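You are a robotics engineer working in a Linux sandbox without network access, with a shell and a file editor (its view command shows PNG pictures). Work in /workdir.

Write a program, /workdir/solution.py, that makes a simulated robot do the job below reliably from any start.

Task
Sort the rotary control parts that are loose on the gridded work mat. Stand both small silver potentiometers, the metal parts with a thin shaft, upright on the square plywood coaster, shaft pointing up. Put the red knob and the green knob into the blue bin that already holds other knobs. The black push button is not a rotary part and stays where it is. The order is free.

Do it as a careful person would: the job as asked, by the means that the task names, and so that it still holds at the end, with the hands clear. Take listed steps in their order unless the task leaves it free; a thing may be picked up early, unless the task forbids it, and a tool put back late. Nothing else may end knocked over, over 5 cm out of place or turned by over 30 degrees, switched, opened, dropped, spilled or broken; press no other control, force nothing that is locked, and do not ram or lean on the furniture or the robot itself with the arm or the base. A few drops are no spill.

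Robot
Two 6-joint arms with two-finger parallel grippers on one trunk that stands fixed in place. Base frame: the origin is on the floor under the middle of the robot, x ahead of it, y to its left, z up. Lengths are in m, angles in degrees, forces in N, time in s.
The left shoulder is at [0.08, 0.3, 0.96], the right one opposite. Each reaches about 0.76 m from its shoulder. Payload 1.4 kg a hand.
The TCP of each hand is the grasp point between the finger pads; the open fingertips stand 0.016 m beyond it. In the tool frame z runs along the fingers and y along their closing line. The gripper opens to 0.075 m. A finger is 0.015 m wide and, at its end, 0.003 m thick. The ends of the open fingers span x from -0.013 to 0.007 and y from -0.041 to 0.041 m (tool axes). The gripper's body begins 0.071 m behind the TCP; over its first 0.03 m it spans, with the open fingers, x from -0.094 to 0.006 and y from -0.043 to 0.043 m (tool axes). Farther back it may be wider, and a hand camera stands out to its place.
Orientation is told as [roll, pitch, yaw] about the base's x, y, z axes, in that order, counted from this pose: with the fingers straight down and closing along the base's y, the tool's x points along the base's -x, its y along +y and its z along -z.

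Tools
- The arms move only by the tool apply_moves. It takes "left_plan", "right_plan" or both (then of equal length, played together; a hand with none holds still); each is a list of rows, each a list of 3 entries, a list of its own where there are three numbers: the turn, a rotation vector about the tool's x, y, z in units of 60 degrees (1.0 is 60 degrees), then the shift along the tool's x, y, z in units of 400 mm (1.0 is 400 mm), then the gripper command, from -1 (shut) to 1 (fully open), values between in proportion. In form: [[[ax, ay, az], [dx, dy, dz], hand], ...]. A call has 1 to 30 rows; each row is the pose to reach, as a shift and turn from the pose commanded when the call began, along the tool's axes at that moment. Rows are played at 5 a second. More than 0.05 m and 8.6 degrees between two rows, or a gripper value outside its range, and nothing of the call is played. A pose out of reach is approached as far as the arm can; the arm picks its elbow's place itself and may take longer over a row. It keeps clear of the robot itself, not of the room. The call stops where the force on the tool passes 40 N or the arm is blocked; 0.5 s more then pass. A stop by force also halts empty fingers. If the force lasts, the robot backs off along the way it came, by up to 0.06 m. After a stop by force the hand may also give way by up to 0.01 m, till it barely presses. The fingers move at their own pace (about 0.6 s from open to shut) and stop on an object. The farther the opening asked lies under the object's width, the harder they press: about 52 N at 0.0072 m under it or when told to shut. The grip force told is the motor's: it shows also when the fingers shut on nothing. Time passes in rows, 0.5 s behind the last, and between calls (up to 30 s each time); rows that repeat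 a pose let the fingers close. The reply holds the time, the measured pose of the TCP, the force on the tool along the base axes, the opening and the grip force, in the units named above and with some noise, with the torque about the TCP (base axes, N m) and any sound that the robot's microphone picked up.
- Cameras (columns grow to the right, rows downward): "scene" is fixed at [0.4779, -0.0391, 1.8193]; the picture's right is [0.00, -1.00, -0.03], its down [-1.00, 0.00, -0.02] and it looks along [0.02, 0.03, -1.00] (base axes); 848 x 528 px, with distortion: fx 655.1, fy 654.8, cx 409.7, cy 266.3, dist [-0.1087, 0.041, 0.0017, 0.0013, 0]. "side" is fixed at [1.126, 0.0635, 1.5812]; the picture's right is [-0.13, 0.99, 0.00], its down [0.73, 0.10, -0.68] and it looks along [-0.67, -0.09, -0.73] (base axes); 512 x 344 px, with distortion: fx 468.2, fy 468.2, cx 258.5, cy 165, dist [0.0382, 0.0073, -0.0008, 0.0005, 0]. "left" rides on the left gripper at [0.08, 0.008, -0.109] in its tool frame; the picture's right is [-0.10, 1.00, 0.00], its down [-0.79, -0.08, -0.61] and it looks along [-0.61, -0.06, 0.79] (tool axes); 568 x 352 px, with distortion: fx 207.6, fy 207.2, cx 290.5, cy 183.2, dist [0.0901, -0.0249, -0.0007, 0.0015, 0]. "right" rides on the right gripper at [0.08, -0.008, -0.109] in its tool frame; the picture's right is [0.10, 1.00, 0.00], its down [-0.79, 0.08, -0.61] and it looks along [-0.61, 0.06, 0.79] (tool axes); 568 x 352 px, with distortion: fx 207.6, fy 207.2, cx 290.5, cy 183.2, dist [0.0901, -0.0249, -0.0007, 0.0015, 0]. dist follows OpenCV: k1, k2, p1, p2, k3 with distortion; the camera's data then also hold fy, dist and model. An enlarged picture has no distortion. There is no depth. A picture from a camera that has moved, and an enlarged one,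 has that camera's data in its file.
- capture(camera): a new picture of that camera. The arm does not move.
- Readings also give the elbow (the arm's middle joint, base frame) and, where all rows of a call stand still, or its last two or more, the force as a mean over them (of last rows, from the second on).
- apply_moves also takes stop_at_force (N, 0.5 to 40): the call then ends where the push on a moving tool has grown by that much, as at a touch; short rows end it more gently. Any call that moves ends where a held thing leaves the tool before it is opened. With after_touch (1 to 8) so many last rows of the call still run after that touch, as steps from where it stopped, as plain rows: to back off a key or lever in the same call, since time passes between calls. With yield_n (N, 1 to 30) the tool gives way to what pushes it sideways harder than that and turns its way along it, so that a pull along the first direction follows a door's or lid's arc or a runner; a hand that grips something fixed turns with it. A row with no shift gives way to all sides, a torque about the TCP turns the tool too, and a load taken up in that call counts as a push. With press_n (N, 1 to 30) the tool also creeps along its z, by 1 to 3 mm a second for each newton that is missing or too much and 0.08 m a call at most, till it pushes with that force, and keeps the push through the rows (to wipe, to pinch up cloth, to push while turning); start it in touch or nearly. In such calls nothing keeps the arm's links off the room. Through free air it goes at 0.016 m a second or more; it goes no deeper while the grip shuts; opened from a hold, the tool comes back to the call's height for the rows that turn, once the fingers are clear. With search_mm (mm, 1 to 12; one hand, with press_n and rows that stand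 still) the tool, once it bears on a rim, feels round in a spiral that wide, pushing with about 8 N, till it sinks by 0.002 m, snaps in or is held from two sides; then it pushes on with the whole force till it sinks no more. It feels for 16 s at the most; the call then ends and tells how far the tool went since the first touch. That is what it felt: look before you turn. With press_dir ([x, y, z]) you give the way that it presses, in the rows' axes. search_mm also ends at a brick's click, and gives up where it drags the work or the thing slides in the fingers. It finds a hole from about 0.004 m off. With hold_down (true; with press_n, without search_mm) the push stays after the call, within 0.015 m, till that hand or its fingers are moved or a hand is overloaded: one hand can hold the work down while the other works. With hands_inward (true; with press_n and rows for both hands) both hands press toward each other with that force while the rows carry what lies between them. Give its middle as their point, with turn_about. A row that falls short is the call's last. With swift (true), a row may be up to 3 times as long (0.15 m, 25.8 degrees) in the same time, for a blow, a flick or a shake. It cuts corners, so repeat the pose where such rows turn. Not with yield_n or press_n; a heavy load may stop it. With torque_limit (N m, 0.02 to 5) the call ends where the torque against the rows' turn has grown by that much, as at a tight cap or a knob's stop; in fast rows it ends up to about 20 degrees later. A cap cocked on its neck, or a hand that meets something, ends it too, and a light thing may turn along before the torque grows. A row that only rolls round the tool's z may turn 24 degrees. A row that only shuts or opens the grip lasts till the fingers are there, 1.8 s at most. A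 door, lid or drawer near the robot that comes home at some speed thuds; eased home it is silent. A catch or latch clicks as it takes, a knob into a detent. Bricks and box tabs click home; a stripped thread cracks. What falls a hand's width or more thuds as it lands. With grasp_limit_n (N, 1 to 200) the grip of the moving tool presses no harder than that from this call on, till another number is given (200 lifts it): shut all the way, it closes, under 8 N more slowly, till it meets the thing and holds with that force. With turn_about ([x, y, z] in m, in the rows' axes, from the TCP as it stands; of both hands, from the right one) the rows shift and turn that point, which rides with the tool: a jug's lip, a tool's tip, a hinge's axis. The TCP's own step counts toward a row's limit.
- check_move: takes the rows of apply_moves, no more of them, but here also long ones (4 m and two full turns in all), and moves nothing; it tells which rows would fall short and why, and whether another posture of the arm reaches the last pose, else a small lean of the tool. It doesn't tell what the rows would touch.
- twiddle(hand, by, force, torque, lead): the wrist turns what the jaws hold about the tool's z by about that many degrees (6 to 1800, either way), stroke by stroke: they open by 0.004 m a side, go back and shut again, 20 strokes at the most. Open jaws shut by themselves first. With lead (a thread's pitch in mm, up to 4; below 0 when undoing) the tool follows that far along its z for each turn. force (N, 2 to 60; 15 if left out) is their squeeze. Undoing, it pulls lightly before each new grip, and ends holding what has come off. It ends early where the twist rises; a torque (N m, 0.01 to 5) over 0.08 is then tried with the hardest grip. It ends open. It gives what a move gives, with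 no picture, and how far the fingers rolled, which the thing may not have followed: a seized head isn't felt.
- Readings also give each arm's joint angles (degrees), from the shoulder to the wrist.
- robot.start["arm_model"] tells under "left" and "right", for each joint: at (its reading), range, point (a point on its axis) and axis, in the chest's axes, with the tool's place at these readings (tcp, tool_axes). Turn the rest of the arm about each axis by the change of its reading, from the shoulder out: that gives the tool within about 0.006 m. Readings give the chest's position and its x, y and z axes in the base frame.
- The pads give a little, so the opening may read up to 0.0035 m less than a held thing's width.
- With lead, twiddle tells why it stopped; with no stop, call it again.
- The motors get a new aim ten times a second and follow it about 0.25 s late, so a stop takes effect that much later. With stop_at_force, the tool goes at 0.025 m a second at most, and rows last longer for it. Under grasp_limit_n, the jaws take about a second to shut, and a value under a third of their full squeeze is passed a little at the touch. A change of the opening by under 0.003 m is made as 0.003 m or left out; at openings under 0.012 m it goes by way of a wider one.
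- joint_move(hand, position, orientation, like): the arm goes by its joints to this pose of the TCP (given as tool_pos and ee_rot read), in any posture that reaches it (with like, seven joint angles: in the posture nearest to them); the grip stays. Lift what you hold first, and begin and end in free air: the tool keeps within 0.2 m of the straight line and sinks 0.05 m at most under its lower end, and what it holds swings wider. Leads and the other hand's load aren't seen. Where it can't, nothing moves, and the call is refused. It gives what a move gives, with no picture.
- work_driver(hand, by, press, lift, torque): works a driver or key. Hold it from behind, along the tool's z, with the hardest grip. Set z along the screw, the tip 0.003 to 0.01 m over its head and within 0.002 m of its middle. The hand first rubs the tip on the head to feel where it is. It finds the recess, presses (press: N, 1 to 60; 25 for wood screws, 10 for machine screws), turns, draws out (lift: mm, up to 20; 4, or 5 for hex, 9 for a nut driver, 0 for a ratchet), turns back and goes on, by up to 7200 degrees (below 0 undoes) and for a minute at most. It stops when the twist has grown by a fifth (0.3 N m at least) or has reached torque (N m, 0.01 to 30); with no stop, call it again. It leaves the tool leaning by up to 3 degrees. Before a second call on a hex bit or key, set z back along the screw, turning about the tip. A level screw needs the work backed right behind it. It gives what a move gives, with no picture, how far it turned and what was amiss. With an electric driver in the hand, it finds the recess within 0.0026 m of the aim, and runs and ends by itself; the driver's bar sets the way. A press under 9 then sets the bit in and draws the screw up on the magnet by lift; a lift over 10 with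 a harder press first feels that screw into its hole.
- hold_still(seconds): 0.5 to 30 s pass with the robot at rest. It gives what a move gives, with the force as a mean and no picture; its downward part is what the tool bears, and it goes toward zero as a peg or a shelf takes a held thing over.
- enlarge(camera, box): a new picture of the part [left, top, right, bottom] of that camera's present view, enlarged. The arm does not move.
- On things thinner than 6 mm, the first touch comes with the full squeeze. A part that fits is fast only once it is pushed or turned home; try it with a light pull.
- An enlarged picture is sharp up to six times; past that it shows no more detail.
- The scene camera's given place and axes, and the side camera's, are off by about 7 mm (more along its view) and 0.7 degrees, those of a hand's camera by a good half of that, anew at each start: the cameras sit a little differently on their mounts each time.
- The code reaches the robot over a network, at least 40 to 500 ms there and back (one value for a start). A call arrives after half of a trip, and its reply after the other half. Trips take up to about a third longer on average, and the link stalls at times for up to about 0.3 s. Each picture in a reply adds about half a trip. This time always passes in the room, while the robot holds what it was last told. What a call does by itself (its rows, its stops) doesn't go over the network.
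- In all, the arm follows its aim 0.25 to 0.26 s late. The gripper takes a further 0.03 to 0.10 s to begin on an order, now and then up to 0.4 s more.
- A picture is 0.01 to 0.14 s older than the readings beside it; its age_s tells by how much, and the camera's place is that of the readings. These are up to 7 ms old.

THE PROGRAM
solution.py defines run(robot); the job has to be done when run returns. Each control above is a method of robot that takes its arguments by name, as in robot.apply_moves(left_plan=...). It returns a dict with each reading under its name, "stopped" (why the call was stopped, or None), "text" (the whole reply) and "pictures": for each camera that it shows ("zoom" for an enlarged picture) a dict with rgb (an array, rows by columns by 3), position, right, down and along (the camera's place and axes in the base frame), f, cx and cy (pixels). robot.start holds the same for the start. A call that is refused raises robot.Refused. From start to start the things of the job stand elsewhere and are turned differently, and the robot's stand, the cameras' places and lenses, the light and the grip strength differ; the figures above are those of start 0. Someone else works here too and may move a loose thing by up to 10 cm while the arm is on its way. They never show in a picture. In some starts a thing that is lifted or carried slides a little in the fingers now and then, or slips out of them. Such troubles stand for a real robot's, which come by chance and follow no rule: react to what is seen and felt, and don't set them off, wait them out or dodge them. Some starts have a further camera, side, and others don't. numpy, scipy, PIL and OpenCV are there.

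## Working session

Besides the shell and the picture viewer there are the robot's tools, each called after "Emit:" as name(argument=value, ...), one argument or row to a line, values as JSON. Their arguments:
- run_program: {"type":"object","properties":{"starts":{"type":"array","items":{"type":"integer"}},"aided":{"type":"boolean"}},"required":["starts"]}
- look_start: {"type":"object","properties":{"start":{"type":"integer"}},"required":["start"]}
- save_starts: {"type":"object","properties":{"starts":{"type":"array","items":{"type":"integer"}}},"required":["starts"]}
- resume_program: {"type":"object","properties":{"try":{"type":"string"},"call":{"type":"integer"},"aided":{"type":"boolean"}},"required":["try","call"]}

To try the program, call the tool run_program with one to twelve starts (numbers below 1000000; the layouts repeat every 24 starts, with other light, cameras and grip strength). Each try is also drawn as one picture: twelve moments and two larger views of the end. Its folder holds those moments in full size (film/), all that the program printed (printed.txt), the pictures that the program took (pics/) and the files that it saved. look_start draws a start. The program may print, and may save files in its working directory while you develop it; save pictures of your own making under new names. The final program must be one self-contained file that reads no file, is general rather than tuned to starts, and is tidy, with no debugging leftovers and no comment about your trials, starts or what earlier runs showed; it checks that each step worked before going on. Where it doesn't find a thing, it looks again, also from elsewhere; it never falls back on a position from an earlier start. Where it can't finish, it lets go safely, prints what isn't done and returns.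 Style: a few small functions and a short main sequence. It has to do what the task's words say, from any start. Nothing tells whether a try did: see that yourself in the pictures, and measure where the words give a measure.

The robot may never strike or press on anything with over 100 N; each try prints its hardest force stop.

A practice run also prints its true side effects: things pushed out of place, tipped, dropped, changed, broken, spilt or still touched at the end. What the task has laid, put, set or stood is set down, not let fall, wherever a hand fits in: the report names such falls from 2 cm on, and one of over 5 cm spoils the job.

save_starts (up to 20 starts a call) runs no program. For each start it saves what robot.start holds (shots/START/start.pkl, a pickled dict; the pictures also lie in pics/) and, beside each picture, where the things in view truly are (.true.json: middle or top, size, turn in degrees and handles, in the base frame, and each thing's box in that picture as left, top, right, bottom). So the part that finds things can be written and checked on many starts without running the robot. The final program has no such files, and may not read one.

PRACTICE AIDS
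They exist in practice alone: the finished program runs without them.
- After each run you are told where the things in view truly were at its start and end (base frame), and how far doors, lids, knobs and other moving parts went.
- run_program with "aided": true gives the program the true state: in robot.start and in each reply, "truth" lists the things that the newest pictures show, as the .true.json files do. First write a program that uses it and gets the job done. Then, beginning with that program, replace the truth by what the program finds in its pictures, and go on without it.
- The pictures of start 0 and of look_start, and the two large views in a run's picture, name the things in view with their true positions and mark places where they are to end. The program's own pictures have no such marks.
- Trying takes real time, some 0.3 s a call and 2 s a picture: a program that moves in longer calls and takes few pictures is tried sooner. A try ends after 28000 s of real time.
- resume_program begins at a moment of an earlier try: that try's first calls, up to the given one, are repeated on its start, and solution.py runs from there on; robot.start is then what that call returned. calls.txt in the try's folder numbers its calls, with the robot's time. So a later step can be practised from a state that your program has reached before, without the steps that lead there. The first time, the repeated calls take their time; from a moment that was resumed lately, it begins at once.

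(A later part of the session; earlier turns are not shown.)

```bash
cd /workdir && ls && wc -l src.py && cat build.py && sed -n 1,330p src.py
```

```text
base.py
build.py
e1.py
e2.py
e3.py
e4.py
grid.py
kin.py
layouts.pkl
mt.py
old
pics
plan0.py
runs
shots
solution.py
src.py
start0
t1.py
t2.py
t3.py
t4.py
t5.py
vis.py
viz
838 src.py
import sys,re
mode=sys.argv[1] if len(sys.argv)>1 else 'dev'
s=open('/workdir/src.py').read()
if mode=='final':s=''.join(l for l in s.splitlines(True) if not l.rstrip().endswith('# DEV'))
for extra in sys.argv[2:]:s+='\n\n'+open(extra).read()
compile(s,'solution.py','exec');open('/workdir/solution.py','w').write(s);print(len(s.splitlines()),'lines')
"""Stand the potentiometers on the coaster and put the red and the green knob into the bin.

The mat's grid is the common ruler: the scene camera places the things on it, and each hand
camera tells where on it the hand truly is. Lengths are in m, joint angles in rad, yaw and tilt in degrees.
"""
from collections import namedtuple
import pickle  # DEV

import cv2
import numpy as np
from scipy import ndimage as ndi
from scipy.optimize import least_squares
from scipy.spatial.transform import Rotation as Rot
np.set_printoptions(suppress=True, linewidth=200, legacy='1.25')  # DEV
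LOG = lambda *a: print(*[np.round(x, 4) if isinstance(x, (float, np.ndarray, np.floating)) else x for x in a])  # DEV

MAT = 0.813                                       # height of the mat's top
PITCH = np.array([0.0248, 0.0249])                # its grid, along x and y
AREA = np.array([[0.40, -0.60], [0.95, 0.62]])    # the part of the bench that is searched
PIXEL = 0.0007                                    # of the top views
UP = np.array([0.0, 0.0, 1.0])
COASTER_TOP, BIN_FLOOR, KNOB_HEIGHT = 0.005, 0.003, 0.012
BIN_STOCK = -0.02                                 # the bin's own knobs lie in front of this x, from its middle

POTS, KNOBS = ('first potentiometer', 'second potentiometer'), ('red knob', 'green knob')
TARGETS = {'pot': 'coaster', 'knob': 'bin'}

Thing = namedtuple('Thing', 'name kind pos yaw')  # pos is the middle of its base


class Trouble(Exception):
    """A step did not work out, so the mat has to be looked at anew."""


# Shapes

def ring(radius, height):
    angles = np.arange(24) * np.pi / 12
    return np.c_[radius * np.cos(angles), radius * np.sin(angles), np.full(24, height)]


def slab(profile, half_width):
    return np.array([(x, y, z) for x, z in profile for y in (-half_width, half_width)])


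def spin(yaw):
    return Rot.from_euler('z', yaw, degrees=True).as_matrix()


SHAPES = {
    'pot': [np.r_[ring(0.0085, 0), ring(0.0085, 0.007)], ring(0.0085, 0.007),
            np.r_[ring(0.003, 0.007), ring(0.003, 0.022)]],
    'knob': [np.r_[ring(0.0135, 0), ring(0.0135, 0.006), ring(0.0105, 0.012)]],
    'button': [ring(0.0135, 0.016), ring(0.0105, 0.02)],
    'coaster': [slab([(-0.045, 0), (-0.045, 0.005), (0.045, 0.005), (0.045, 0)], 0.045)],
    'bin': [slab([(-0.095, 0), (-0.095, 0.042), (-0.05, 0.09), (0.095, 0.09), (0.095, 0)], 0.065)],
}
FINGER_EDGE = np.array([(3.9, 15.7, -30), (3.9, 7.7, -10.7), (3.9, 2.9, 15.7), (3.9, 1.9, 17.2),
                        (2.4, 0, 17.2), (-18.1, 0, 5), (-27, 0, -10)]) / 1000   # as the hand's camera sees it


# Pictures

class View:
    """A picture with the pose and the lens of its camera."""

    def __init__(self, pic):
        self.rgb = np.asarray(pic['rgb'], np.float32)
        self.pos = np.array(pic['position'], float)
        self.axes = np.array([pic['right'], pic['down'], pic['along']], float)
        self.focal = np.array([pic['f'], pic.get('fy', pic['f'])], float)
        self.centre = np.array([pic['cx'], pic['cy']], float)
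        if 'dist' in pic:
            lens = np.r_[np.c_[np.diag(self.focal), self.centre], [UP]]
            self.rgb = cv2.undistort(self.rgb, lens, np.array(pic['dist'], float))

    def moved(self, turn, shift):
        self.axes, self.pos = self.axes @ turn.T, self.pos + shift
        return self

    def project(self, points):
        local = (points - self.pos) @ self.axes.T
        return local[..., :2] / np.maximum(local[..., 2:], 1e-3) * self.focal + self.centre

    def inset(self, uv):
        return np.minimum(uv, np.array(self.rgb.shape[1::-1]) - 1 - uv).min(-1)

    def rays(self, uv):
        return (np.asarray(uv) - self.centre) / self.focal @ self.axes[:2] + self.axes[2]

    def on_mat(self, uv, height=0.0):
        """The places on the mat under the points that these pixels show at that height."""
        rays = self.rays(uv)
        return self.pos + rays * (self.pos[2] - MAT - height) / np.maximum(-rays[..., 2:], 1e-6) - height * UP


def sample(image, uv):
    return cv2.remap(image, uv.astype(np.float32), None, cv2.INTER_LINEAR)


def top_view(views):
    """Join pictures of one camera into one that looks straight down on the bench."""
    pos = views[0].pos
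    shape = ((AREA[1] - AREA[0]) / PIXEL).astype(int)
    cy, cx = (AREA[1] - pos[:2]) / PIXEL
    top = View(dict(rgb=np.zeros((*shape, 3)), position=pos, right=[0, -1, 0], down=[-1, 0, 0], along=-UP,
                    f=(pos[2] - MAT) / PIXEL, cx=cx, cy=cy))
    points, best = top.on_mat(np.dstack(np.indices(shape)[::-1])), np.zeros(shape)
    for view in views:
        uv = view.project(points)
        inset = view.inset(uv)
        top.rgb[inset > best] = sample(view.rgb, uv)[inset > best]
        best = np.maximum(best, inset)
    return top


def line_points(view, turns=24):
    """Points on thin, faint, grey lines: their pixels, directions and strengths."""
    grey = np.log(view.rgb.mean(2) + 10)
    y, x = np.mgrid[-12:13, -12:13]
    bank = []
    for a in np.arange(turns) * np.pi / turns:
        across, along = (x * np.cos(a) + y * np.sin(a)) / 1.3, (y * np.cos(a) - x * np.sin(a)) / 5
        bell = np.exp(-(across ** 2 + along ** 2) / 2)
        kernel = bell * (np.average(across ** 2, weights=bell) - across ** 2)
        bank.append(cv2.filter2D(grey, -1, (2 * kernel / np.abs(kernel).sum()).astype(np.float32)))
    bank = np.array(bank)
    strength, smooth = bank.max(0), cv2.GaussianBlur(view.rgb, (0, 0), 1.5)
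    other = (ndi.gaussian_gradient_magnitude(grey, 1.2) > 0.045) | (smooth.min(2) < 0.5 * smooth.max(2))
    v, u = np.nonzero(~ndi.maximum_filter(other, 9, mode='constant', cval=True) & (strength > 0.01))
    i, peak = bank[:, v, u].argmax(0), strength[v, u]

    def vertex(before, after):
        return 0.5 * (before - after) / (before + after - 2 * peak - 1e-9)

    angle = (i + vertex(bank[i - 1, v, u], bank[(i + 1) % turns, v, u])) * np.pi / turns
    du, dv = np.cos(angle), np.sin(angle)
    before, after = [ndi.map_coordinates(strength, [v + s * dv, u + s * du], order=1) for s in (-1, 1)]
    crest, offset = (peak > before) & (peak >= after), vertex(before, after)
    return np.c_[u + offset * du, v + offset * dv][crest], np.c_[-dv, du][crest], peak[crest]


def square_up(view, uv, along):
    """The turn of the camera that lays the lines along x and y; the rays to them, and the axis that each crosses."""
    rays = view.rays(uv)
    planes = np.cross(rays, view.rays(uv + along))
    rays, planes = [a / np.linalg.norm(a, axis=1, keepdims=True) for a in (rays, planes)]

    def slant(turn):
        axes = Rot.from_rotvec(turn).as_matrix()[:2].T
        return np.abs(planes @ axes) / np.sqrt(1 - (rays @ axes) ** 2)

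    turn = np.zeros(3)
    for scale in (0.15, 0.08, 0.04, 0.03):
        turn = least_squares(lambda t: np.r_[slant(t).min(1) / scale, t / 0.1], turn, loss='arctan', max_nfev=10).x
    straight = slant(turn).min(1) < 0.09
    return turn, rays[straight], slant(turn).argmax(1)[straight]


def fit_grid(view, usable):
    """The camera's turn from its stated pose, and its place: x and y from a crossing of the grid, and z."""
    uv, along, strength = line_points(view)
    keep = np.flatnonzero(usable(view.on_mat(uv)))
    if len(keep) < 300:
        raise Trouble('too little of the grid is in view')
    keep = keep[strength[keep] >= np.median(strength[keep])][::1 + len(keep) // 8000]
    turn, rays, axis = square_up(view, uv[keep], along[keep])

    def cells(turn, height):
        turned = Rot.from_rotvec(turn).apply(rays)
        return turned[np.arange(len(axis)), axis] / -turned[:, 2] * height / PITCH[axis]

    heights, trials = view.pos[2] - MAT + np.arange(-0.025, 0.025, 0.0005), []
    heights = heights[heights > 0.7 * heights.mean()]
    for tip in np.mgrid[-1:2, -1:2, 0:1].reshape(3, -1).T * 0.014:
        beat = np.exp(2j * np.pi * cells(turn + tip, heights[:, None])) @ np.eye(2)[axis]
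        i = np.abs(beat).sum(1).argmax()
        trials.append((np.abs(beat[i]).sum(), *(turn + tip), *(-np.angle(beat[i]) / (2 * np.pi)), heights[i]))
    pose = np.array(max(trials)[1:])
    pixels = view.focal[0] * PITCH[axis] * -rays[:, 2] / np.hypot(pose[5], cells(pose[:3], pose[5]) * PITCH[axis])

    def miss(pose):
        return ((cells(pose[:3], pose[5]) + pose[3 + axis] + 0.5) % 1 - 0.5) * pixels

    for scale in (3, 1.5, 0.8):
        pose = least_squares(miss, pose, loss='arctan', f_scale=scale, x_scale=[1, 1, 1, 4, 4, 0.1], max_nfev=15).x
    on_line = np.abs(miss(pose)) < 0.8
    LOG('    grid', np.bincount(axis[on_line], minlength=2), round(on_line.mean(), 2), 'turn', np.degrees(pose[:3]).round(2), 'h', pose[5])  # DEV
    if on_line.mean() < 0.5 or np.bincount(axis[on_line], minlength=2).min() < 50:
        raise Trouble('the grid is not clear')
    return Rot.from_rotvec(pose[:3]).as_matrix(), np.r_[pose[3:5] * PITCH, pose[5] + MAT]


def best_shift(view, points, tangents, shifts, gap):
    """The shift that lays an outline best on edges of the picture, and how well, from 0 to 1."""
    normals = (view.project(points + 0.01 * tangents) - view.project(points))[:, ::-1] * [1, -1]
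    normals /= np.linalg.norm(normals, axis=1, keepdims=True) + 1e-12
    uv = view.project(points + shifts[:, None])
    inner, outer = [np.log(sample(view.rgb, uv + s * gap * normals) + 15) for s in (-1, 1)]
    scores = np.tanh(np.linalg.norm(inner - outer, axis=-1) / 0.6).mean(-1)
    return shifts[scores.argmax()], scores.max()


def trace(view, corners):
    """Points at even steps along a line through corners, and its direction at each."""
    run = np.r_[0, np.linalg.norm(np.diff(view.project(corners), axis=0), axis=1).cumsum()]
    steps = np.linspace(0, run[-1], int(np.clip(run[-1] / 1.5, 8, 100)), endpoint=False)
    i, part = np.divmod(np.interp(steps, run, np.arange(len(run))), 1)
    tangents = np.diff(corners, axis=0)[i.astype(int)]
    return corners[i.astype(int)] + part[:, None] * tangents, tangents


def silhouette(view, thing):
    traces = []
    for part in SHAPES[thing.kind]:
        part = part @ spin(thing.yaw).T + thing.pos
        hull = cv2.convexHull(view.project(part).astype(np.float32), returnPoints=False)[:, 0]
        traces.append(trace(view, part[np.r_[hull, hull[0]]]))
    return [np.vstack(a) for a in zip(*traces)]


def match(view, thing, span, turn=0):
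    """The thing moved to where its silhouette fits the picture best, and how well it fits."""
    square = np.mgrid[-10:11, -10:11, 0:1].reshape(3, -1).T / 10
    for span, turn, gap in ((span, turn, 1.2 + 80 * span), (span / 4, turn / 10, 1.2)):
        turned = [thing._replace(yaw=thing.yaw + a) for a in np.unique(np.linspace(-turn, turn, 21))]
        shift, score, thing = max(((*best_shift(view, *silhouette(view, t), span * square, gap), t) for t in turned),
                                  key=lambda trial: trial[1])
        thing = thing._replace(pos=thing.pos + shift)
    return thing, score


def scan(robot, camera, whole, turn, shift):
    """A sharp top view of the bench, joined from enlarged parts of a camera's picture."""
    size = np.array(whole.rgb.shape[1::-1])
    places = whole.project(np.mgrid[0.47:0.86:0.02, -0.45:0.53:0.02, MAT:1].reshape(3, -1).T)
    tiles = np.unique(places[whole.inset(places) > 0] * 3 // size, axis=0)
    boxes = [np.r_[tile * 0.31 * size, (tile * 0.31 + 0.38) * size].astype(int).tolist() for tile in tiles]
    return top_view([View(robot.enlarge(camera=camera, box=box)['pictures']['zoom']).moved(turn, shift) for box in boxes])


def colours(top):
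    """Masks of the colours that matter, judged against the mat's own."""
    small = cv2.resize(top.rgb, None, fx=1 / 8, fy=1 / 8, interpolation=cv2.INTER_AREA)
    mat = np.median(small[small.min(2) > 0], axis=0)
    rgb = cv2.GaussianBlur(top.rgb, (0, 0), 0.8) / mat + 0.1
    r, g, b = rgb.transpose(2, 0, 1)
    light, grey = rgb.mean(2), rgb.max(2) < 1.2 * rgb.min(2)
    local = light / cv2.resize(ndi.median_filter(small.mean(2) / mat.mean() + 0.1, 11), light.shape[::-1])
    return dict(mat=grey & (light > 0.6) & (light < 1.8), wood=(light > 1.6) & (r > b),
                blue=b > 1.4 * np.maximum(r, g), red=r > 1.7 * np.maximum(g, b), green=g > 1.35 * np.maximum(r, b),
                silver=4 * (ndi.minimum_filter(np.maximum(local, light), 3) - 1.05) * grey, dark=5 * (0.95 - local),
                brown=(r > 1.15 * b) & (r > 1.08 * g) & (r < 1.6 * g),
                busy=ndi.gaussian_gradient_magnitude(np.log(light), 1) > 0.025)


class Mat:
    """The mat as the scene camera shows it: its edges and a crossing of its grid."""

    def __init__(self, robot):
        self.robot, self.turn, self.shift = robot, np.eye(3), np.zeros(3)
        top = self.look()
        plain = ndi.uniform_filter(colours(top)['mat'].astype(np.float32), 21) > 0.5
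        labels, _ = ndi.label(plain)
        pixels = np.argwhere(labels == np.bincount(labels[plain]).argmax())[::10, ::-1]
        self.edges = np.percentile(top.on_mat(pixels)[:, :2], [1, 99], axis=0)
        self.turn, place = fit_grid(top, self.covers)
        self.crossing, self.shift[2] = top.pos[:2] - place[:2], place[2] - top.pos[2]
        self.edges = np.percentile(top.moved(self.turn, self.shift).on_mat(pixels)[:, :2], [1, 99], axis=0)
        LOG('mat edges', self.edges.ravel(), 'crossing', self.crossing)  # DEV

    def look(self):
        return scan(self.robot, 'scene', View(self.robot.start['pictures']['scene']), self.turn, self.shift)

    def covers(self, points, margin=0.0):
        return ((points[..., :2] > self.edges[0] + margin) & (points[..., :2] < self.edges[1] - margin)).all(-1)


# Finding the things

def spots(top, mask, inner, outer, height, count=1):
    """The places where a disc lies on the mask and a ring round it does not, best first, each with its score."""
    n = int(1.2 * outer / PIXEL)
    r = np.hypot(*np.mgrid[-n:n + 1, -n:n + 1]) * PIXEL
    disc, band = r < inner, (r > outer) & (r < 1.2 * outer)
    scores = cv2.filter2D(np.clip(mask, 0, 1).astype(np.float32), -1, disc / disc.sum() - band / band.sum())
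    for _ in range(count):
        _, score, _, uv = cv2.minMaxLoc(scores)
        cv2.circle(scores, uv, int(2 * inner / PIXEL), 0, -1)
        yield top.on_mat(uv, height), score


def within(thing, points, margin=0.0):
    """Whether points lie over the footprint of a thing, at least that far from its edges."""
    half = np.abs(SHAPES[thing.kind][0][:, :2]).max(0)
    return (np.abs((points - thing.pos) @ spin(thing.yaw))[..., :2] < half - margin).all(-1)


def find_large(top, masks):
    for name, colour, sizes, span, turn in (('bin', 'blue', (0.06, 0.12, 0.045), 0.03, 30),
                                            ('coaster', 'wood', (0.042, 0.066, 0.005), 0.012, 45)):
        for pos, cover in spots(top, masks[colour], *sizes):
            thing, fit = match(top, Thing(name, name, pos, 0), span, turn)
            LOG('  ', name, thing.pos, round(thing.yaw), round(cover, 2), round(fit, 2))  # DEV
            if cover > 0.6 and fit > 0.5:
                yield thing


def find_knobs(top, masks, things):
    for colour in ('red', 'green'):
        for pos, cover in spots(top, masks[colour], 0.013, 0.017, 0.009):
            on_floor = 'bin' in things and within(things['bin'], pos)
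            knob, fit = match(top, Thing(colour + ' knob', 'knob', pos + on_floor * BIN_FLOOR * UP, 0), 0.007)
            LOG('  ', colour, knob.pos, round(cover, 2), round(fit, 2))  # DEV
            if cover > 0.2 and fit > 0.45:
                yield knob


def find_button(top, masks, things):
    found = [match(top, Thing('button', 'button', pos, 0), 0.008)
             for pos, _ in spots(top, masks['dark'], 0.012, 0.02, 0.018, 5)
             if not any(within(thing, pos) for thing in things.values())]
    LOG('   button', [(t.pos.round(4), round(f, 2)) for t, f in found][:2])  # DEV
    return [button for button, fit in sorted(found, key=lambda f: -f[1])[:1] if fit > 0.45]


def find_pots(top, masks, things):
    """On the mat a potentiometer is a silver disc with a brown tab; on the plain coaster it is what has edges."""
    places = top.on_mat(np.dstack(np.indices(top.rgb.shape[:2])[::-1]), 0.007)
    free = ~np.any([within(thing, places, -0.002) for thing in things.values()], axis=0)
```

```bash
cd /workdir && sed -n 330,900p src.py
```

```text
    free = ~np.any([within(thing, places, -0.002) for thing in things.values()], axis=0)
    likely = []
    for pos, cover in spots(top, masks['silver'] * free, 0.008, 0.0115, 0.007, 5):
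        tab = (masks['brown'] & free & (np.linalg.norm(places - pos, axis=2) < 0.017)).sum() * PIXEL ** 2
        likely.append((pos, cover / 2 + min(tab / 8e-5, 0.5)))
    if 'coaster' in things:
        busy = ndi.maximum_filter(masks['busy'] & within(things['coaster'], places, 0.004), 4)
        likely += [(pos + COASTER_TOP * UP, cover) for pos, cover in spots(top, busy, 0.009, 0.018, 0.012, 2)]
    found = [(*match(top, Thing('pot', 'pot', pos, 0), 0.006), evidence) for pos, evidence in likely]
    LOG('   pots', [(*t.pos.round(4), round(e, 2), round(f, 2)) for t, f, e in found if e > 0.3])  # DEV
    return [pot for pot, fit, evidence in sorted(found, key=lambda f: -f[1] - f[2]) if fit > 0.4 and evidence > 0.55]


def find_things(top, things):
    """Add what a top view shows to the things that are known already."""
    masks = colours(top)
    for thing in find_large(top, masks):
        things.setdefault(thing.name, thing)
    for finder in (find_knobs, find_button, find_pots):
        for thing in finder(top, masks, things):
            name = thing.name if thing.kind != 'pot' else POTS[POTS[0] in things]
            things.setdefault(name, thing._replace(name=name))
    return things


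# Arms

LINKS = np.array([0.264, 0.2522, 0.074])          # upper arm, forearm, wrist
HAND = np.array([0.0437, 0, 0.1665])              # from the wrist to the TCP, tool axes
DOWN = np.diag([-1.0, 1, -1])
LIMITS = np.radians([[-90, -80, 9, -71, -80, -110], [90, 110, 155, 99, 80, 110]])
FRICTION = np.radians([[-0.18, -1.1, -0.6, -0.25, -0.2, -0.2], [0.18, 0.8, 0.45, 0.3, 0.2, 0.2]])   # lag, each way
FULL_OPENING = 0.075


def attitude(yaw, tilt):
    """The tool's axes with level jaws and the fingers tilted forward."""
    return Rot.from_euler('ZY', np.stack(np.broadcast_arrays(yaw, -tilt), -1), degrees=True).as_matrix() @ DOWN


def turn_between(a, b):
    """Rotation vectors from a to b, in a's axes."""
    return Rot.from_matrix(np.swapaxes(a, -1, -2) @ b).as_rotvec()


def backed_off(pos, rot, lift):
    """A place above pos, drawn back a little so that it stays in reach."""
    return pos + lift * (UP - 0.4 * np.cross(rot[..., 1], UP))


def reachable(q):
    return ((q > LIMITS[0]) & (q < LIMITS[1])).all(-1)


class Arm:
    """One arm. Its joint angles q are as the motors read them; its poses are the true ones over the mat."""

    def __init__(self, robot, hand):
        self.robot, self.hand = robot, hand
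        self.side = 1 if hand == 'left' else -1
        self.shoulder = np.array(robot.start['chest position']) + [0.06, 0.3 * self.side, 0]
        self.camera = np.array([0.08, 0.008 * self.side, -0.109])
        self.error, self.overshoot, self.sightings = np.zeros(9), np.zeros(3), []
        self.opening = FULL_OPENING
        self.read(robot.start)
        self.reset()

    def forward(self, q):
        pitch = q[..., 1:4].cumsum(-1)
        reach = 0.02 + np.sin(pitch) @ LINKS
        wrist = np.stack([reach * np.cos(q[..., 0]), reach * np.sin(q[..., 0]), np.cos(pitch) @ LINKS], -1)
        rot = (Rot.from_euler('ZYX', np.stack([q[..., 0], pitch[..., 2] - np.pi, q[..., 4]], -1))
               * Rot.from_rotvec(q[..., 5:] * UP)).as_matrix() @ DOWN
        return self.shoulder + wrist + rot @ HAND, rot

    def inverse(self, pos, rot):
        x, y, z = (pos - rot @ HAND - self.shoulder).T
        yaw = np.arctan2(y, x)
        pitch, roll, twist = (Rot.from_rotvec(-yaw[..., None] * UP) * Rot.from_matrix(rot @ DOWN)).as_euler('YXZ').T
        out, up = np.hypot(x, y) - 0.02 + LINKS[2] * np.sin(pitch), z + LINKS[2] * np.cos(pitch)
        bend = np.arccos(np.clip((out ** 2 + up ** 2 - LINKS[:2] @ LINKS[:2]) / (2 * LINKS[:2].prod()), -1, 1))
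        upper = np.arctan2(out, up) - np.arctan2(LINKS[1] * np.sin(bend), LINKS[0] + LINKS[1] * np.cos(bend))
        return np.stack([yaw, upper, bend, pitch + np.pi - upper - bend, roll, twist], -1)

    def pose(self, q=None):
        pos, rot = self.forward((self.q if q is None else q) + self.error[:6])
        return pos + self.error[6:], rot

    def joints(self, pos, rot):
        return self.inverse(pos - self.error[6:], rot) - self.error[:6]

    def read(self, reply):
        self.reply = reply  # DEV
        self.width = reply[self.hand + '_gripper_width']
        self.reading = (np.array(reply[self.hand + '_tool_pos']),
                        Rot.from_euler('xyz', reply[self.hand + '_ee_rot'], degrees=True).as_matrix() @ DOWN)
        self.q = self.inverse(*self.reading)

    def reset(self):
        """Command the pose that the arm is in, so that the commanded pose is known."""
        self.aim = pos, rot = self.reading
        angles = Rot.from_matrix(rot @ DOWN).as_euler('xyz', degrees=True)
        self.read(self.robot.joint_move(hand=self.hand, position=pos.tolist(), orientation=angles.tolist()))

    def play(self, turns, shifts, **options):
        grip = 2 * self.opening / FULL_OPENING - 1
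        rows = [[(np.degrees(turn) / 60).tolist(), (shift / 0.4).tolist(), grip] for turn, shift in zip(turns, shifts)]
        reply = self.robot.apply_moves(**{self.hand + '_plan': rows}, **options)
        self.read(reply)
        if reply['stopped']:
            LOG(reply['text'][:600])  # DEV
            self.reset()
            raise Trouble(f"the {self.hand} arm was stopped: {reply['stopped']}")

    def move(self, goal, step=0.02):
        """Go straight in the joints, each one led by as much as its friction makes it lag."""
        rows = int(np.abs(goal - self.q) @ [0.5, 0.35, 0.2, 0.15, 0.15, 0.15] / step) + 2
        path = np.r_[np.linspace(self.q, goal, rows), [goal]] + np.where(goal > self.q, FRICTION[1], FRICTION[0])
        path[:, 2] = np.maximum(path[:, 2], 0.8 * LIMITS[0, 2])
        for first in range(0, len(path), 30):
            pos, rot = self.forward(path[first:first + 30])
            (from_pos, from_rot), self.aim = self.aim, (pos[-1], rot[-1])
            self.play(turn_between(from_rot, rot), (pos - from_pos) @ from_rot)
        miss = self.pose()[0] - self.pose(goal)[0]
        LOG('    move', rows, 'to', self.pose(goal)[0], 'err', (miss * 1e3).round(1), 'bend', round(np.degrees(self.q[2])), 'F', self.reply[self.hand + '_contact_force'], 'w', self.width, 't', self.reply['t'])  # DEV
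        if np.linalg.norm(miss) > 0.025:
            self.reset()
            raise Trouble(f'the {self.hand} arm is held back')

    def descend(self, pos, rot):
        """Come down to a pose, allowing for how the last descents missed. Gives this one's miss."""
        self.move(self.joints(pos - self.overshoot, rot), 0.008)
        return self.pose()[0] - pos

    def settle(self, pos, rot, slack=(0.003, 0.003, 0.002)):
        """Come down to a pose in free air, anew if it is missed: the joints land true only from one side."""
        for _ in range(6):
            miss = self.descend(pos, rot)
            self.overshoot = np.clip(self.overshoot + miss / 2, -0.005, 0.005)
            if (np.abs(miss) < slack).all():
                return
            self.move(self.joints(backed_off(pos, rot, 0.014), rot), 0.008)
        raise Trouble(f'the {self.hand} hand does not settle')

    def grip(self, opening):
        self.opening = opening
        self.play(np.zeros((6, 3)), np.zeros((6, 3)), grasp_limit_n=30)
        LOG('    grip', opening, 'w', self.width, self.reply[self.hand + '_grip_force'], 'at', self.pose()[0], 'F', self.reply[self.hand + '_contact_force'])  # DEV

    def look(self, box=None):
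        """A picture from the hand, or a part of it enlarged, with the camera where it is reckoned to be."""
        reply = self.robot.enlarge(camera=self.hand, box=box) if box else self.robot.capture(camera=self.hand)
        view = View(reply['pictures']['zoom' if box else self.hand])
        pos, rot = self.pose()
        return view.moved(rot @ self.reading[1].T, pos + rot @ self.camera - view.pos)

    def find_camera(self):
        """Measure where the camera sits on the hand, from the outlines of the open fingers."""
        view = self.look([205, 125, 375, 230])
        pos, rot = self.pose()
        fingers = [(FINGER_EDGE + [0, self.width / 2, 0]) * [1, side, 1] @ rot.T + pos for side in (-1, 1)]
        tips = np.array([finger[3] for finger in fingers])
        square, offset = np.mgrid[-20:21, -20:21].reshape(2, -1).T / 20 @ view.axes[:2], np.zeros(3)
        for span, gap in ((0.012, 3), (0.002, 1.5), (0.001, 1.5)):
            shifts, scores = zip(*[best_shift(view, *trace(view, f + offset), span * square, gap) for f in fingers])
            seen = view.project(tips + offset + shifts)
            fit = least_squares(lambda shift: (view.project(tips + shift) - seen).ravel(), offset)
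            offset = fit.x
        LOG('    fingers', (offset @ rot * 1e3).round(1), np.array(scores).round(2), np.abs(fit.fun).max())  # DEV
        if min(scores) < 0.25 or np.abs(fit.fun).max() > 4 or np.linalg.norm(offset) > 0.025:
            raise Trouble('the fingers are not clear in the picture')
        self.camera = self.camera - offset @ rot

    def locate(self, mat, landmarks=()):
        """Find the hand's true pose on the grid; landmarks tell which cell it is over. Gives the picture."""
        view = self.look()
        pos, rot = self.pose()

        def usable(points):
            rays = (points - view.pos) @ rot
            at_fingers = self.camera - rays * 0.073 / np.minimum(rays[:, :1], -1e-6)
            hidden = (at_fingers[:, 2] < 0.022) & (np.abs(at_fingers[:, 1]) < 0.075)
            return mat.covers(points) & ~hidden & (np.linalg.norm(rays, axis=1) < min(0.35, 5 * (view.pos[2] - MAT)))

        turn, place = fit_grid(view, usable)
        shift = place + np.r_[mat.crossing, 0] - view.pos
        shift[:2] = (shift[:2] + PITCH / 2) % PITCH - PITCH / 2
        view.moved(turn, shift)
        if landmarks:
            view.moved(np.eye(3), -cells_off(view, landmarks))
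        self.sightings.append((self.q, view.pos - turn @ rot @ self.camera, turn @ rot))
        self.fit_error()
        LOG('    locate: camera', (shift * 1e3).round(1), 'tcp', ((self.sightings[-1][1] - pos) * 1e3).round(1), 'dq', np.degrees(self.error[:6]).round(1), (self.error[6:] * 1e3).round(1))  # DEV
        return view

    def fit_error(self):
        """Offsets of the joints and of the base that explain the sightings, above all the last."""
        q, pos, rot = map(np.array, zip(*self.sightings))
        weights = np.r_[np.ones(len(q) - 1) / np.sqrt(len(q)), 20][:, None]

        def miss(error):
            reckoned = self.forward(q + error[:6])
            misses = np.c_[(reckoned[0] + error[6:] - pos) / 0.003, turn_between(rot, reckoned[1]) / 0.015]
            return np.r_[(weights * misses).ravel(), error[:6] / 0.03, error[6:] / 0.008]

        self.error = least_squares(miss, self.error).x


def cells_off(view, landmarks):
    """By how many whole cells of the grid the things appear shifted in a view."""
    shifts = np.mgrid[-2:3, -2:3, 0:1].reshape(3, -1).T * [*PITCH, 0]
    outlines = [silhouette(view, thing) for thing in landmarks if view.inset(view.project(thing.pos)) > 10]
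    scores = np.array([sum(best_shift(view, *outline, shift[None], 1.5)[1] for outline in outlines) for shift in shifts])
    LOG('    cell', shifts[scores.argmax()], len(outlines), np.sort(scores)[::-1][:3].round(2))  # DEV
    if scores.max() < np.sort(scores)[-2] + 0.25:
        raise Trouble('the things are not clear in the picture')
    return shifts[scores.argmax()]


# Planning

Hold = namedtuple('Hold', 'low opening loose radius widths stiffness')
HOLDS = {'pot': Hold(0.0115, 0.026, 0.024, 0.0085, (0.002, 0.009), 4),
         'knob': Hold(0.0015, 0.042, 0.035, 0.0135, (0.019, 0.031), 15)}
HOVER = 0.03
YAWS, TILTS = np.arange(-60, 61, 6), np.arange(0, 63, 2)
Job = namedtuple('Job', 'cost arm thing pick place target')


def block(*spans, step=0.01):
    """Points along the edges of a box."""
    points = np.stack(np.meshgrid(*[np.linspace(a, b, int((b - a) / step) + 2) for a, b in spans]), -1).reshape(-1, 3)
    return points[((points == points.min(0)) | (points == points.max(0))).sum(1) > 1]


def hand_points(side, opening):
    """Points on the fingers, the gripper's body and the camera with its stalk, in tool axes."""
    z = np.arange(0.016, -0.07, -0.007)
    thickness = np.interp(z, [-0.044, -0.015, 0.016], [0.025, 0.010, 0.003])
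    back = np.interp(z, [-0.05, -0.035, 0.016], [-0.094, -0.058, -0.007])
    fingers = [np.c_[0.007 + a * (back - 0.007), s * (opening / 2 + b * thickness), z]
               for a, b in ((0, 0), (0, 1), (0.5, 1), (1, 1)) for s in (-1, 1)]
    camera = block(*[(-0.011, 0.011)] * 3, step=0.02) @ Rot.from_euler('y', 0.66).as_matrix() + [0.089, 0.009 * side, -0.121]
    return np.vstack([*fingers, camera, block((-0.094, 0.007), (-0.047, 0.047), (-0.086, -0.066), step=0.012),
                      block((-0.075, -0.013), (-0.031, 0.031), (-0.22, -0.09), step=0.03),
                      block((-0.015, 0.08), (0.004 * side - 0.004, 0.004 * side + 0.004), (-0.129, -0.119), step=0.012)])


def distance(thing, points):
    """How far points are from a thing."""
    x, y, z = np.moveaxis((points - thing.pos) @ spin(thing.yaw), -1, 0)
    if thing.kind == 'bin':
        ahead, across = np.abs(x) - 0.0935, np.abs(y) - 0.0635
        walls = np.abs(np.maximum(x - 0.0935, across)) - 0.0015, np.maximum(z - 0.09, 0.68 * (z - 0.14 - 1.07 * x))
        solids = [(np.maximum(walls[0], ahead - 0.0015), walls[1]),
                  (np.maximum(np.abs(x + 0.0935), across) - 0.0015, z - 0.043),
                  (np.maximum(x - BIN_STOCK, np.maximum(ahead, across)), z - BIN_FLOOR - KNOB_HEIGHT)]
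    elif thing.kind == 'coaster':
        solids = [(np.maximum(np.abs(x), np.abs(y)) - 0.045, z - COASTER_TOP)]
    else:
        corners = np.vstack(SHAPES[thing.kind])
        solids = [(np.hypot(x, y) - corners[:, 0].max(), z - corners[:, 2].max())]
    return np.min([np.hypot(np.maximum(beside, 0), np.maximum(above, 0)) for beside, above in solids], axis=0)


def clearance(pos, rot, body, things):
    """The least distance of the hand from the things, and of all but its fingertips from the mat, for each pose."""
    points = pos[:, None] + body @ np.swapaxes(rot, 1, 2)
    least = np.minimum((points[:, body[:, 2] < -0.05, 2] - MAT).min(1), 0.03)
    for thing in things:
        size = np.abs(np.vstack(SHAPES[thing.kind])).max(0) + 0.03
        near = (np.abs(points - thing.pos) < size * [1.3, 1.3, 1]).all(-1)
        np.minimum.at(least, np.nonzero(near)[0], distance(thing, points[near]))
    return least


def risk(gap):
    return np.where(gap > 0.002, (0.012 / np.maximum(gap, 0.002)) ** 2, np.inf)


def grasp_pose(spot, yaw, tilt, low):
    """The pose with the pads' ends astride a spot and the fingers' lowest corner that high above it."""
    rot, slope = attitude(yaw, tilt), np.radians(tilt)[..., None]
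    return spot + UP * (low + 0.006 * (np.cos(slope) + np.sin(slope))) - rot @ [0.001, 0, 0.010], rot


def stance_costs(arm, spots, low, opening, things):
    """How awkward it is to bring the hand down to each spot, by tilt; and the best yaw for each."""
    i, tilt, yaw = [a.ravel() for a in np.meshgrid(np.arange(len(spots)), TILTS, YAWS, indexing='ij')]
    pos, rot = grasp_pose(spots[i], yaw, tilt, low)
    q = arm.joints(pos, rot)
    ok = reachable(q) & reachable(arm.joints(backed_off(pos, rot, HOVER), rot))
    _, _, bend, _, roll, twist = np.degrees(q[ok]).T
    costs = np.full(len(i), np.inf)
    costs[ok] = (15 / (bend - 5)) ** 2 + (roll / 40) ** 2 + (twist / 70) ** 2 + ((tilt[ok] - 25) / 50) ** 2
    body = hand_points(arm.side, opening)
    for part in np.array_split(np.flatnonzero(ok), ok.sum() // 1000 + 1):
        gaps = [clearance(backed_off(pos[part], rot[part], lift), rot[part], body, things) for lift in (0, HOVER)]
        costs[part] += risk(np.minimum(*gaps))
    costs = costs.reshape(len(spots), len(TILTS), len(YAWS))
    return costs.min(2), YAWS[costs.argmin(2)]


def coaster_spots(coaster, things):
    offsets = np.mgrid[-3:4, -3:4, 0:1].reshape(3, -1).T * 0.01
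    spots = coaster.pos + offsets @ spin(coaster.yaw).T + COASTER_TOP * UP
    free = np.all([np.linalg.norm(spots - thing.pos, axis=1) > 0.032 for thing in things if thing.kind == 'pot'] or [True], axis=0)
    return spots, np.where(free, (np.abs(offsets).max(1) / 0.025) ** 4, np.inf)


def bin_spots(tray, things):
    """Spots on the bin's floor or just over it, and as a last choice on the knobs that it holds."""
    offsets = [(BIN_STOCK + x, y, BIN_FLOOR + drop, (drop / 0.009) ** 2) for x in (0.017, 0.03, 0.055)
               for y in (-0.022, -0.011, 0, 0.011, 0.022) for drop in (0, 0.007, 0.014)]
    offsets += [(BIN_STOCK - 0.014, y, BIN_FLOOR + KNOB_HEIGHT + drop, 10 + (drop / 0.009) ** 2)
                for y in (-0.03, -0.015, 0, 0.015, 0.03) for drop in (0.002, 0.008, 0.014)]
    spots, costs = tray.pos + np.array(offsets)[:, :3] @ spin(tray.yaw).T, np.array(offsets)[:, 3]
    for knob in (thing for thing in things if thing.kind == 'knob'):
        costs = costs + np.where(np.linalg.norm((spots - knob.pos)[:, :2], axis=1) < 0.031,
                                 np.where(spots[:, 2] < knob.pos[2] + KNOB_HEIGHT, np.inf, 10), 0)
    return spots, costs


def relay_spots(mat, things):
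    spots = np.mgrid[0.5:0.66:0.03, -0.09:0.1:0.03, MAT:1].reshape(3, -1).T
    free = mat.covers(spots, 0.025) & (np.min([distance(thing, spots) for thing in things], axis=0) > 0.03)
    return spots, np.where(free, 4, np.inf)


def best_job(arm, thing, others, spots, extra, target):
    """The least awkward way for one arm to bring a thing to one of the spots."""
    hold = HOLDS[thing.kind]
    spots, extra = spots[np.isfinite(extra)], extra[np.isfinite(extra)]
    (pick,), (pick_yaws,) = stance_costs(arm, thing.pos[None], hold.low, hold.opening, others)
    if np.isinf(pick).all() or not len(spots):
        return Job(np.inf, *[None] * 5)
    place, place_yaws = stance_costs(arm, spots, hold.low, hold.loose, others)
    costs = pick[:, None] + place[:, None] + ((TILTS[:, None] - TILTS) / hold.stiffness) ** 2 + extra[:, None, None]
    ranks = costs.min((1, 2))
    if target and not any(other.kind == thing.kind and within(target, other.pos) for other in others):
        apart = np.linalg.norm((spots[:, None] - spots)[..., :2], axis=2) > 0.038
        ranks = ranks + np.minimum(np.where(apart, place.min(1) + extra, np.inf).min(1), 30)
    k = ranks.argmin()
    i, j = np.unravel_index(costs[k].argmin(), costs[k].shape)
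    lean = hold.radius * abs(np.sin(np.radians(TILTS[i] - TILTS[j])))
    LOG('     ', arm.hand, thing.name, 'cost', costs[k, i, j], 'pick', pick[i], (pick_yaws[i], TILTS[i]), 'place', place[k, j], extra[k], (place_yaws[k, j], TILTS[j]), spots[k] - (target.pos if target else 0))  # DEV
    return Job(costs[k, i, j], arm, thing, grasp_pose(thing.pos, pick_yaws[i], TILTS[i], hold.low),
               grasp_pose(spots[k], place_yaws[k, j], TILTS[j], hold.low + lean), target)


def jobs_for(thing, things, arms, mat):
    """Ways to sort a thing: straight to its place, or to a spot where the other arm can take it over."""
    hold, target = HOLDS[thing.kind], things[TARGETS[thing.kind]]
    others = [other for other in things.values() if other is not thing]
    spots, extra = (coaster_spots if thing.kind == 'pot' else bin_spots)(target, others)
    jobs = [best_job(arm, thing, others, spots, extra, target) for arm in arms]
    if min(job.cost for job in jobs) > 9:
        stops, tolls = relay_spots(mat, others)
        for giver, taker in (arms, arms[::-1]):
            retake = stance_costs(taker, stops, hold.low, hold.opening, others)[0].min(1)
            finish = (stance_costs(taker, spots, hold.low, hold.loose, others)[0].min(1) + extra).min()
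            jobs.append(best_job(giver, thing, others, stops, tolls + retake + finish, None))
    return [job for job in jobs if np.isfinite(job.cost)]


def route(arm, goal, things, load=()):
    """Joint angles to pass through on the way to a goal: clear of the things, and low with a load."""
    body = np.vstack([hand_points(arm.side, max(arm.opening, arm.width)), *load])

    def detours(q):
        pos, rot = arm.pose(q)
        inward = np.r_[np.cos(q[0]), np.sin(q[0]), 0]
        ways = [arm.joints(backed_off(pos, rot, lift) - back * inward, rot)
                for lift in (0, 0.02, 0.045, 0.075) for back in (0, 0.05, 0.12) if lift or back]
        return [q] + [way for way in ways if reachable(way)]

    def cost(a, b):
        pos, rot = arm.pose(np.linspace(a, b, int(np.abs(b - a).max() / 0.035) + 2))
        gaps = np.minimum(clearance(pos, rot, body, things), pos[:, 2] - MAT - 0.012)
        toll = (0.015 / np.maximum(gaps, 0.001)) ** 3 + 1 + 40 * len(load) * (pos[:, 2] - MAT)
        return toll[1:] @ np.linalg.norm(np.diff(pos, axis=0), axis=1)

    starts, ends = [[(cost(q, way), way) for way in detours(q)] for q in (arm.q, goal)]
    total, a, b = min(((c + cost(a, b) + d, a, b) for c, a in starts for d, b in ends), key=lambda way: way[0])
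    LOG('    route cost', total, 'via', arm.pose(a)[0], arm.pose(b)[0])  # DEV
    return [q for q in (a, b) if q is not arm.q and q is not goal] + [goal]


# Doing the job

def travel(arm, pos, rot, things, load=()):
    for q in route(arm, arm.joints(pos, rot), things, load):
        arm.move(q)


def park(arm, things):
    travel(arm, np.array([0.30, 0.38 * arm.side, 0.94]), attitude(12 * arm.side, 10), things)
    arm.reset()


def lookouts(arm, mat):
    """Poses above all things from which the hand's camera overlooks the mat."""
    for y in (0.2, 0.08, 0.32):
        yield np.array([mat.edges[0, 0] + 0.03, y * arm.side, 0.945]), attitude(np.degrees(y - 0.3) * arm.side, 30)


def calibrate(arm, mat, things):
    for pose in lookouts(arm, mat):
        try:
            travel(arm, *pose, things)
            arm.find_camera()
            arm.locate(mat, things)
            break
        except Trouble as trouble:
            print(f'Looking again: {trouble}.')
    park(arm, things)


def survey(mat, arms):
    things = find_things(mat.look(), {})
    return things


def unsorted(things):
    """The names of the things that are not seen in their places."""
    return [name for name, kind in zip(POTS + KNOBS, ('pot', 'pot', 'knob', 'knob'))
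            if not (name in things and TARGETS[kind] in things and within(things[TARGETS[kind]], things[name].pos, 0.008))]


def confirm(view, thing):
    """The thing as the hand's camera sees it, provided that it still is where it was."""
    seen, fit = match(view, thing, 0.006)
    LOG('    confirm', thing.name, round(fit, 2), ((seen.pos - thing.pos) * 1e3).round(1))  # DEV
    if fit < 0.3:
        raise Trouble(f'the {thing.name} is no longer where it was')
    return seen


def holds(arm, thing):
    narrowest, widest = HOLDS[thing.kind].widths
    return arm.opening == 0 and narrowest < arm.width < widest


def check_hold(arm, thing):
    if not holds(arm, thing):
        raise Trouble(f'the {thing.name} is not in the fingers')


def pick_up(job, mat, things):
    arm, thing, (pos, rot) = job.arm, job.thing, job.pick
    arm.opening = HOLDS[thing.kind].opening
    travel(arm, backed_off(pos, rot, HOVER), rot, things)
    confirm(arm.locate(mat), thing)
    arm.settle(pos, rot)
    arm.grip(0)
    check_hold(arm, thing)
    arm.move(arm.joints(backed_off(pos, rot, HOVER), rot), 0.008)
    check_hold(arm, thing)


def set_down(arm, thing, pos, rot):
    """Lower the held thing till it stands, let go and rise."""
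    arm.settle(backed_off(pos, rot, 0.012), rot, (0.004, 0.004, 0.006))
    miss = arm.descend(pos - 0.001 * UP, rot)
    if miss[2] > 0.0025:
        arm.descend(pos - min(miss[2], 0.005) * UP, rot)
    LOG('    set down', ((arm.pose()[0] - pos) * 1e3).round(1))  # DEV
    arm.grip(HOLDS[thing.kind].loose)
    arm.move(arm.joints(backed_off(pos, rot, HOVER), rot), 0.008)


def transfer(job, mat, things):
    arm, thing, (pos, rot) = job.arm, job.thing, job.place
    others = [other for other in things if other is not thing]
    load = [(np.vstack(SHAPES[thing.kind])[::3] + thing.pos - job.pick[0]) @ job.pick[1]]
    pick_up(job, mat, things)
    travel(arm, backed_off(pos, rot, HOVER), rot, others, load)
    check_hold(arm, thing)
    view = arm.locate(mat)
    if job.target:
        confirm(view, job.target)
    set_down(arm, thing, pos, rot)
    arm.look()  # DEV


def run(robot):
    arms = [Arm(robot, hand) for hand in ('left', 'right')]
    for arm in arms:
        park(arm, [])
    mat = Mat(robot)
    things = survey(mat, arms)
    for arm in arms:
        calibrate(arm, mat, list(things.values()))
    for _ in range(10):
        jobs = [job for name in unsorted(things) if name in things for job in jobs_for(things[name], things, arms, mat)]
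        if not jobs:
            break
        job = min(jobs, key=lambda job: job.cost)
        LOG('JOB', job.arm.hand, job.thing.name, job.thing.pos, '->', job.place[0], job.cost)  # DEV
        try:
            transfer(job, mat, list(things.values()))
        except Trouble as trouble:
            print(f'Looking again: {trouble}.')
            if holds(job.arm, job.thing):
                set_down(job.arm, job.thing, *job.place)
            job.arm.grip(HOLDS[job.thing.kind].opening)
        park(job.arm, list(things.values()))
        things = survey(mat, arms)
    print('Not done:', ', '.join(unsorted(things))) if unsorted(things) else print('All four parts are in their places.')
```

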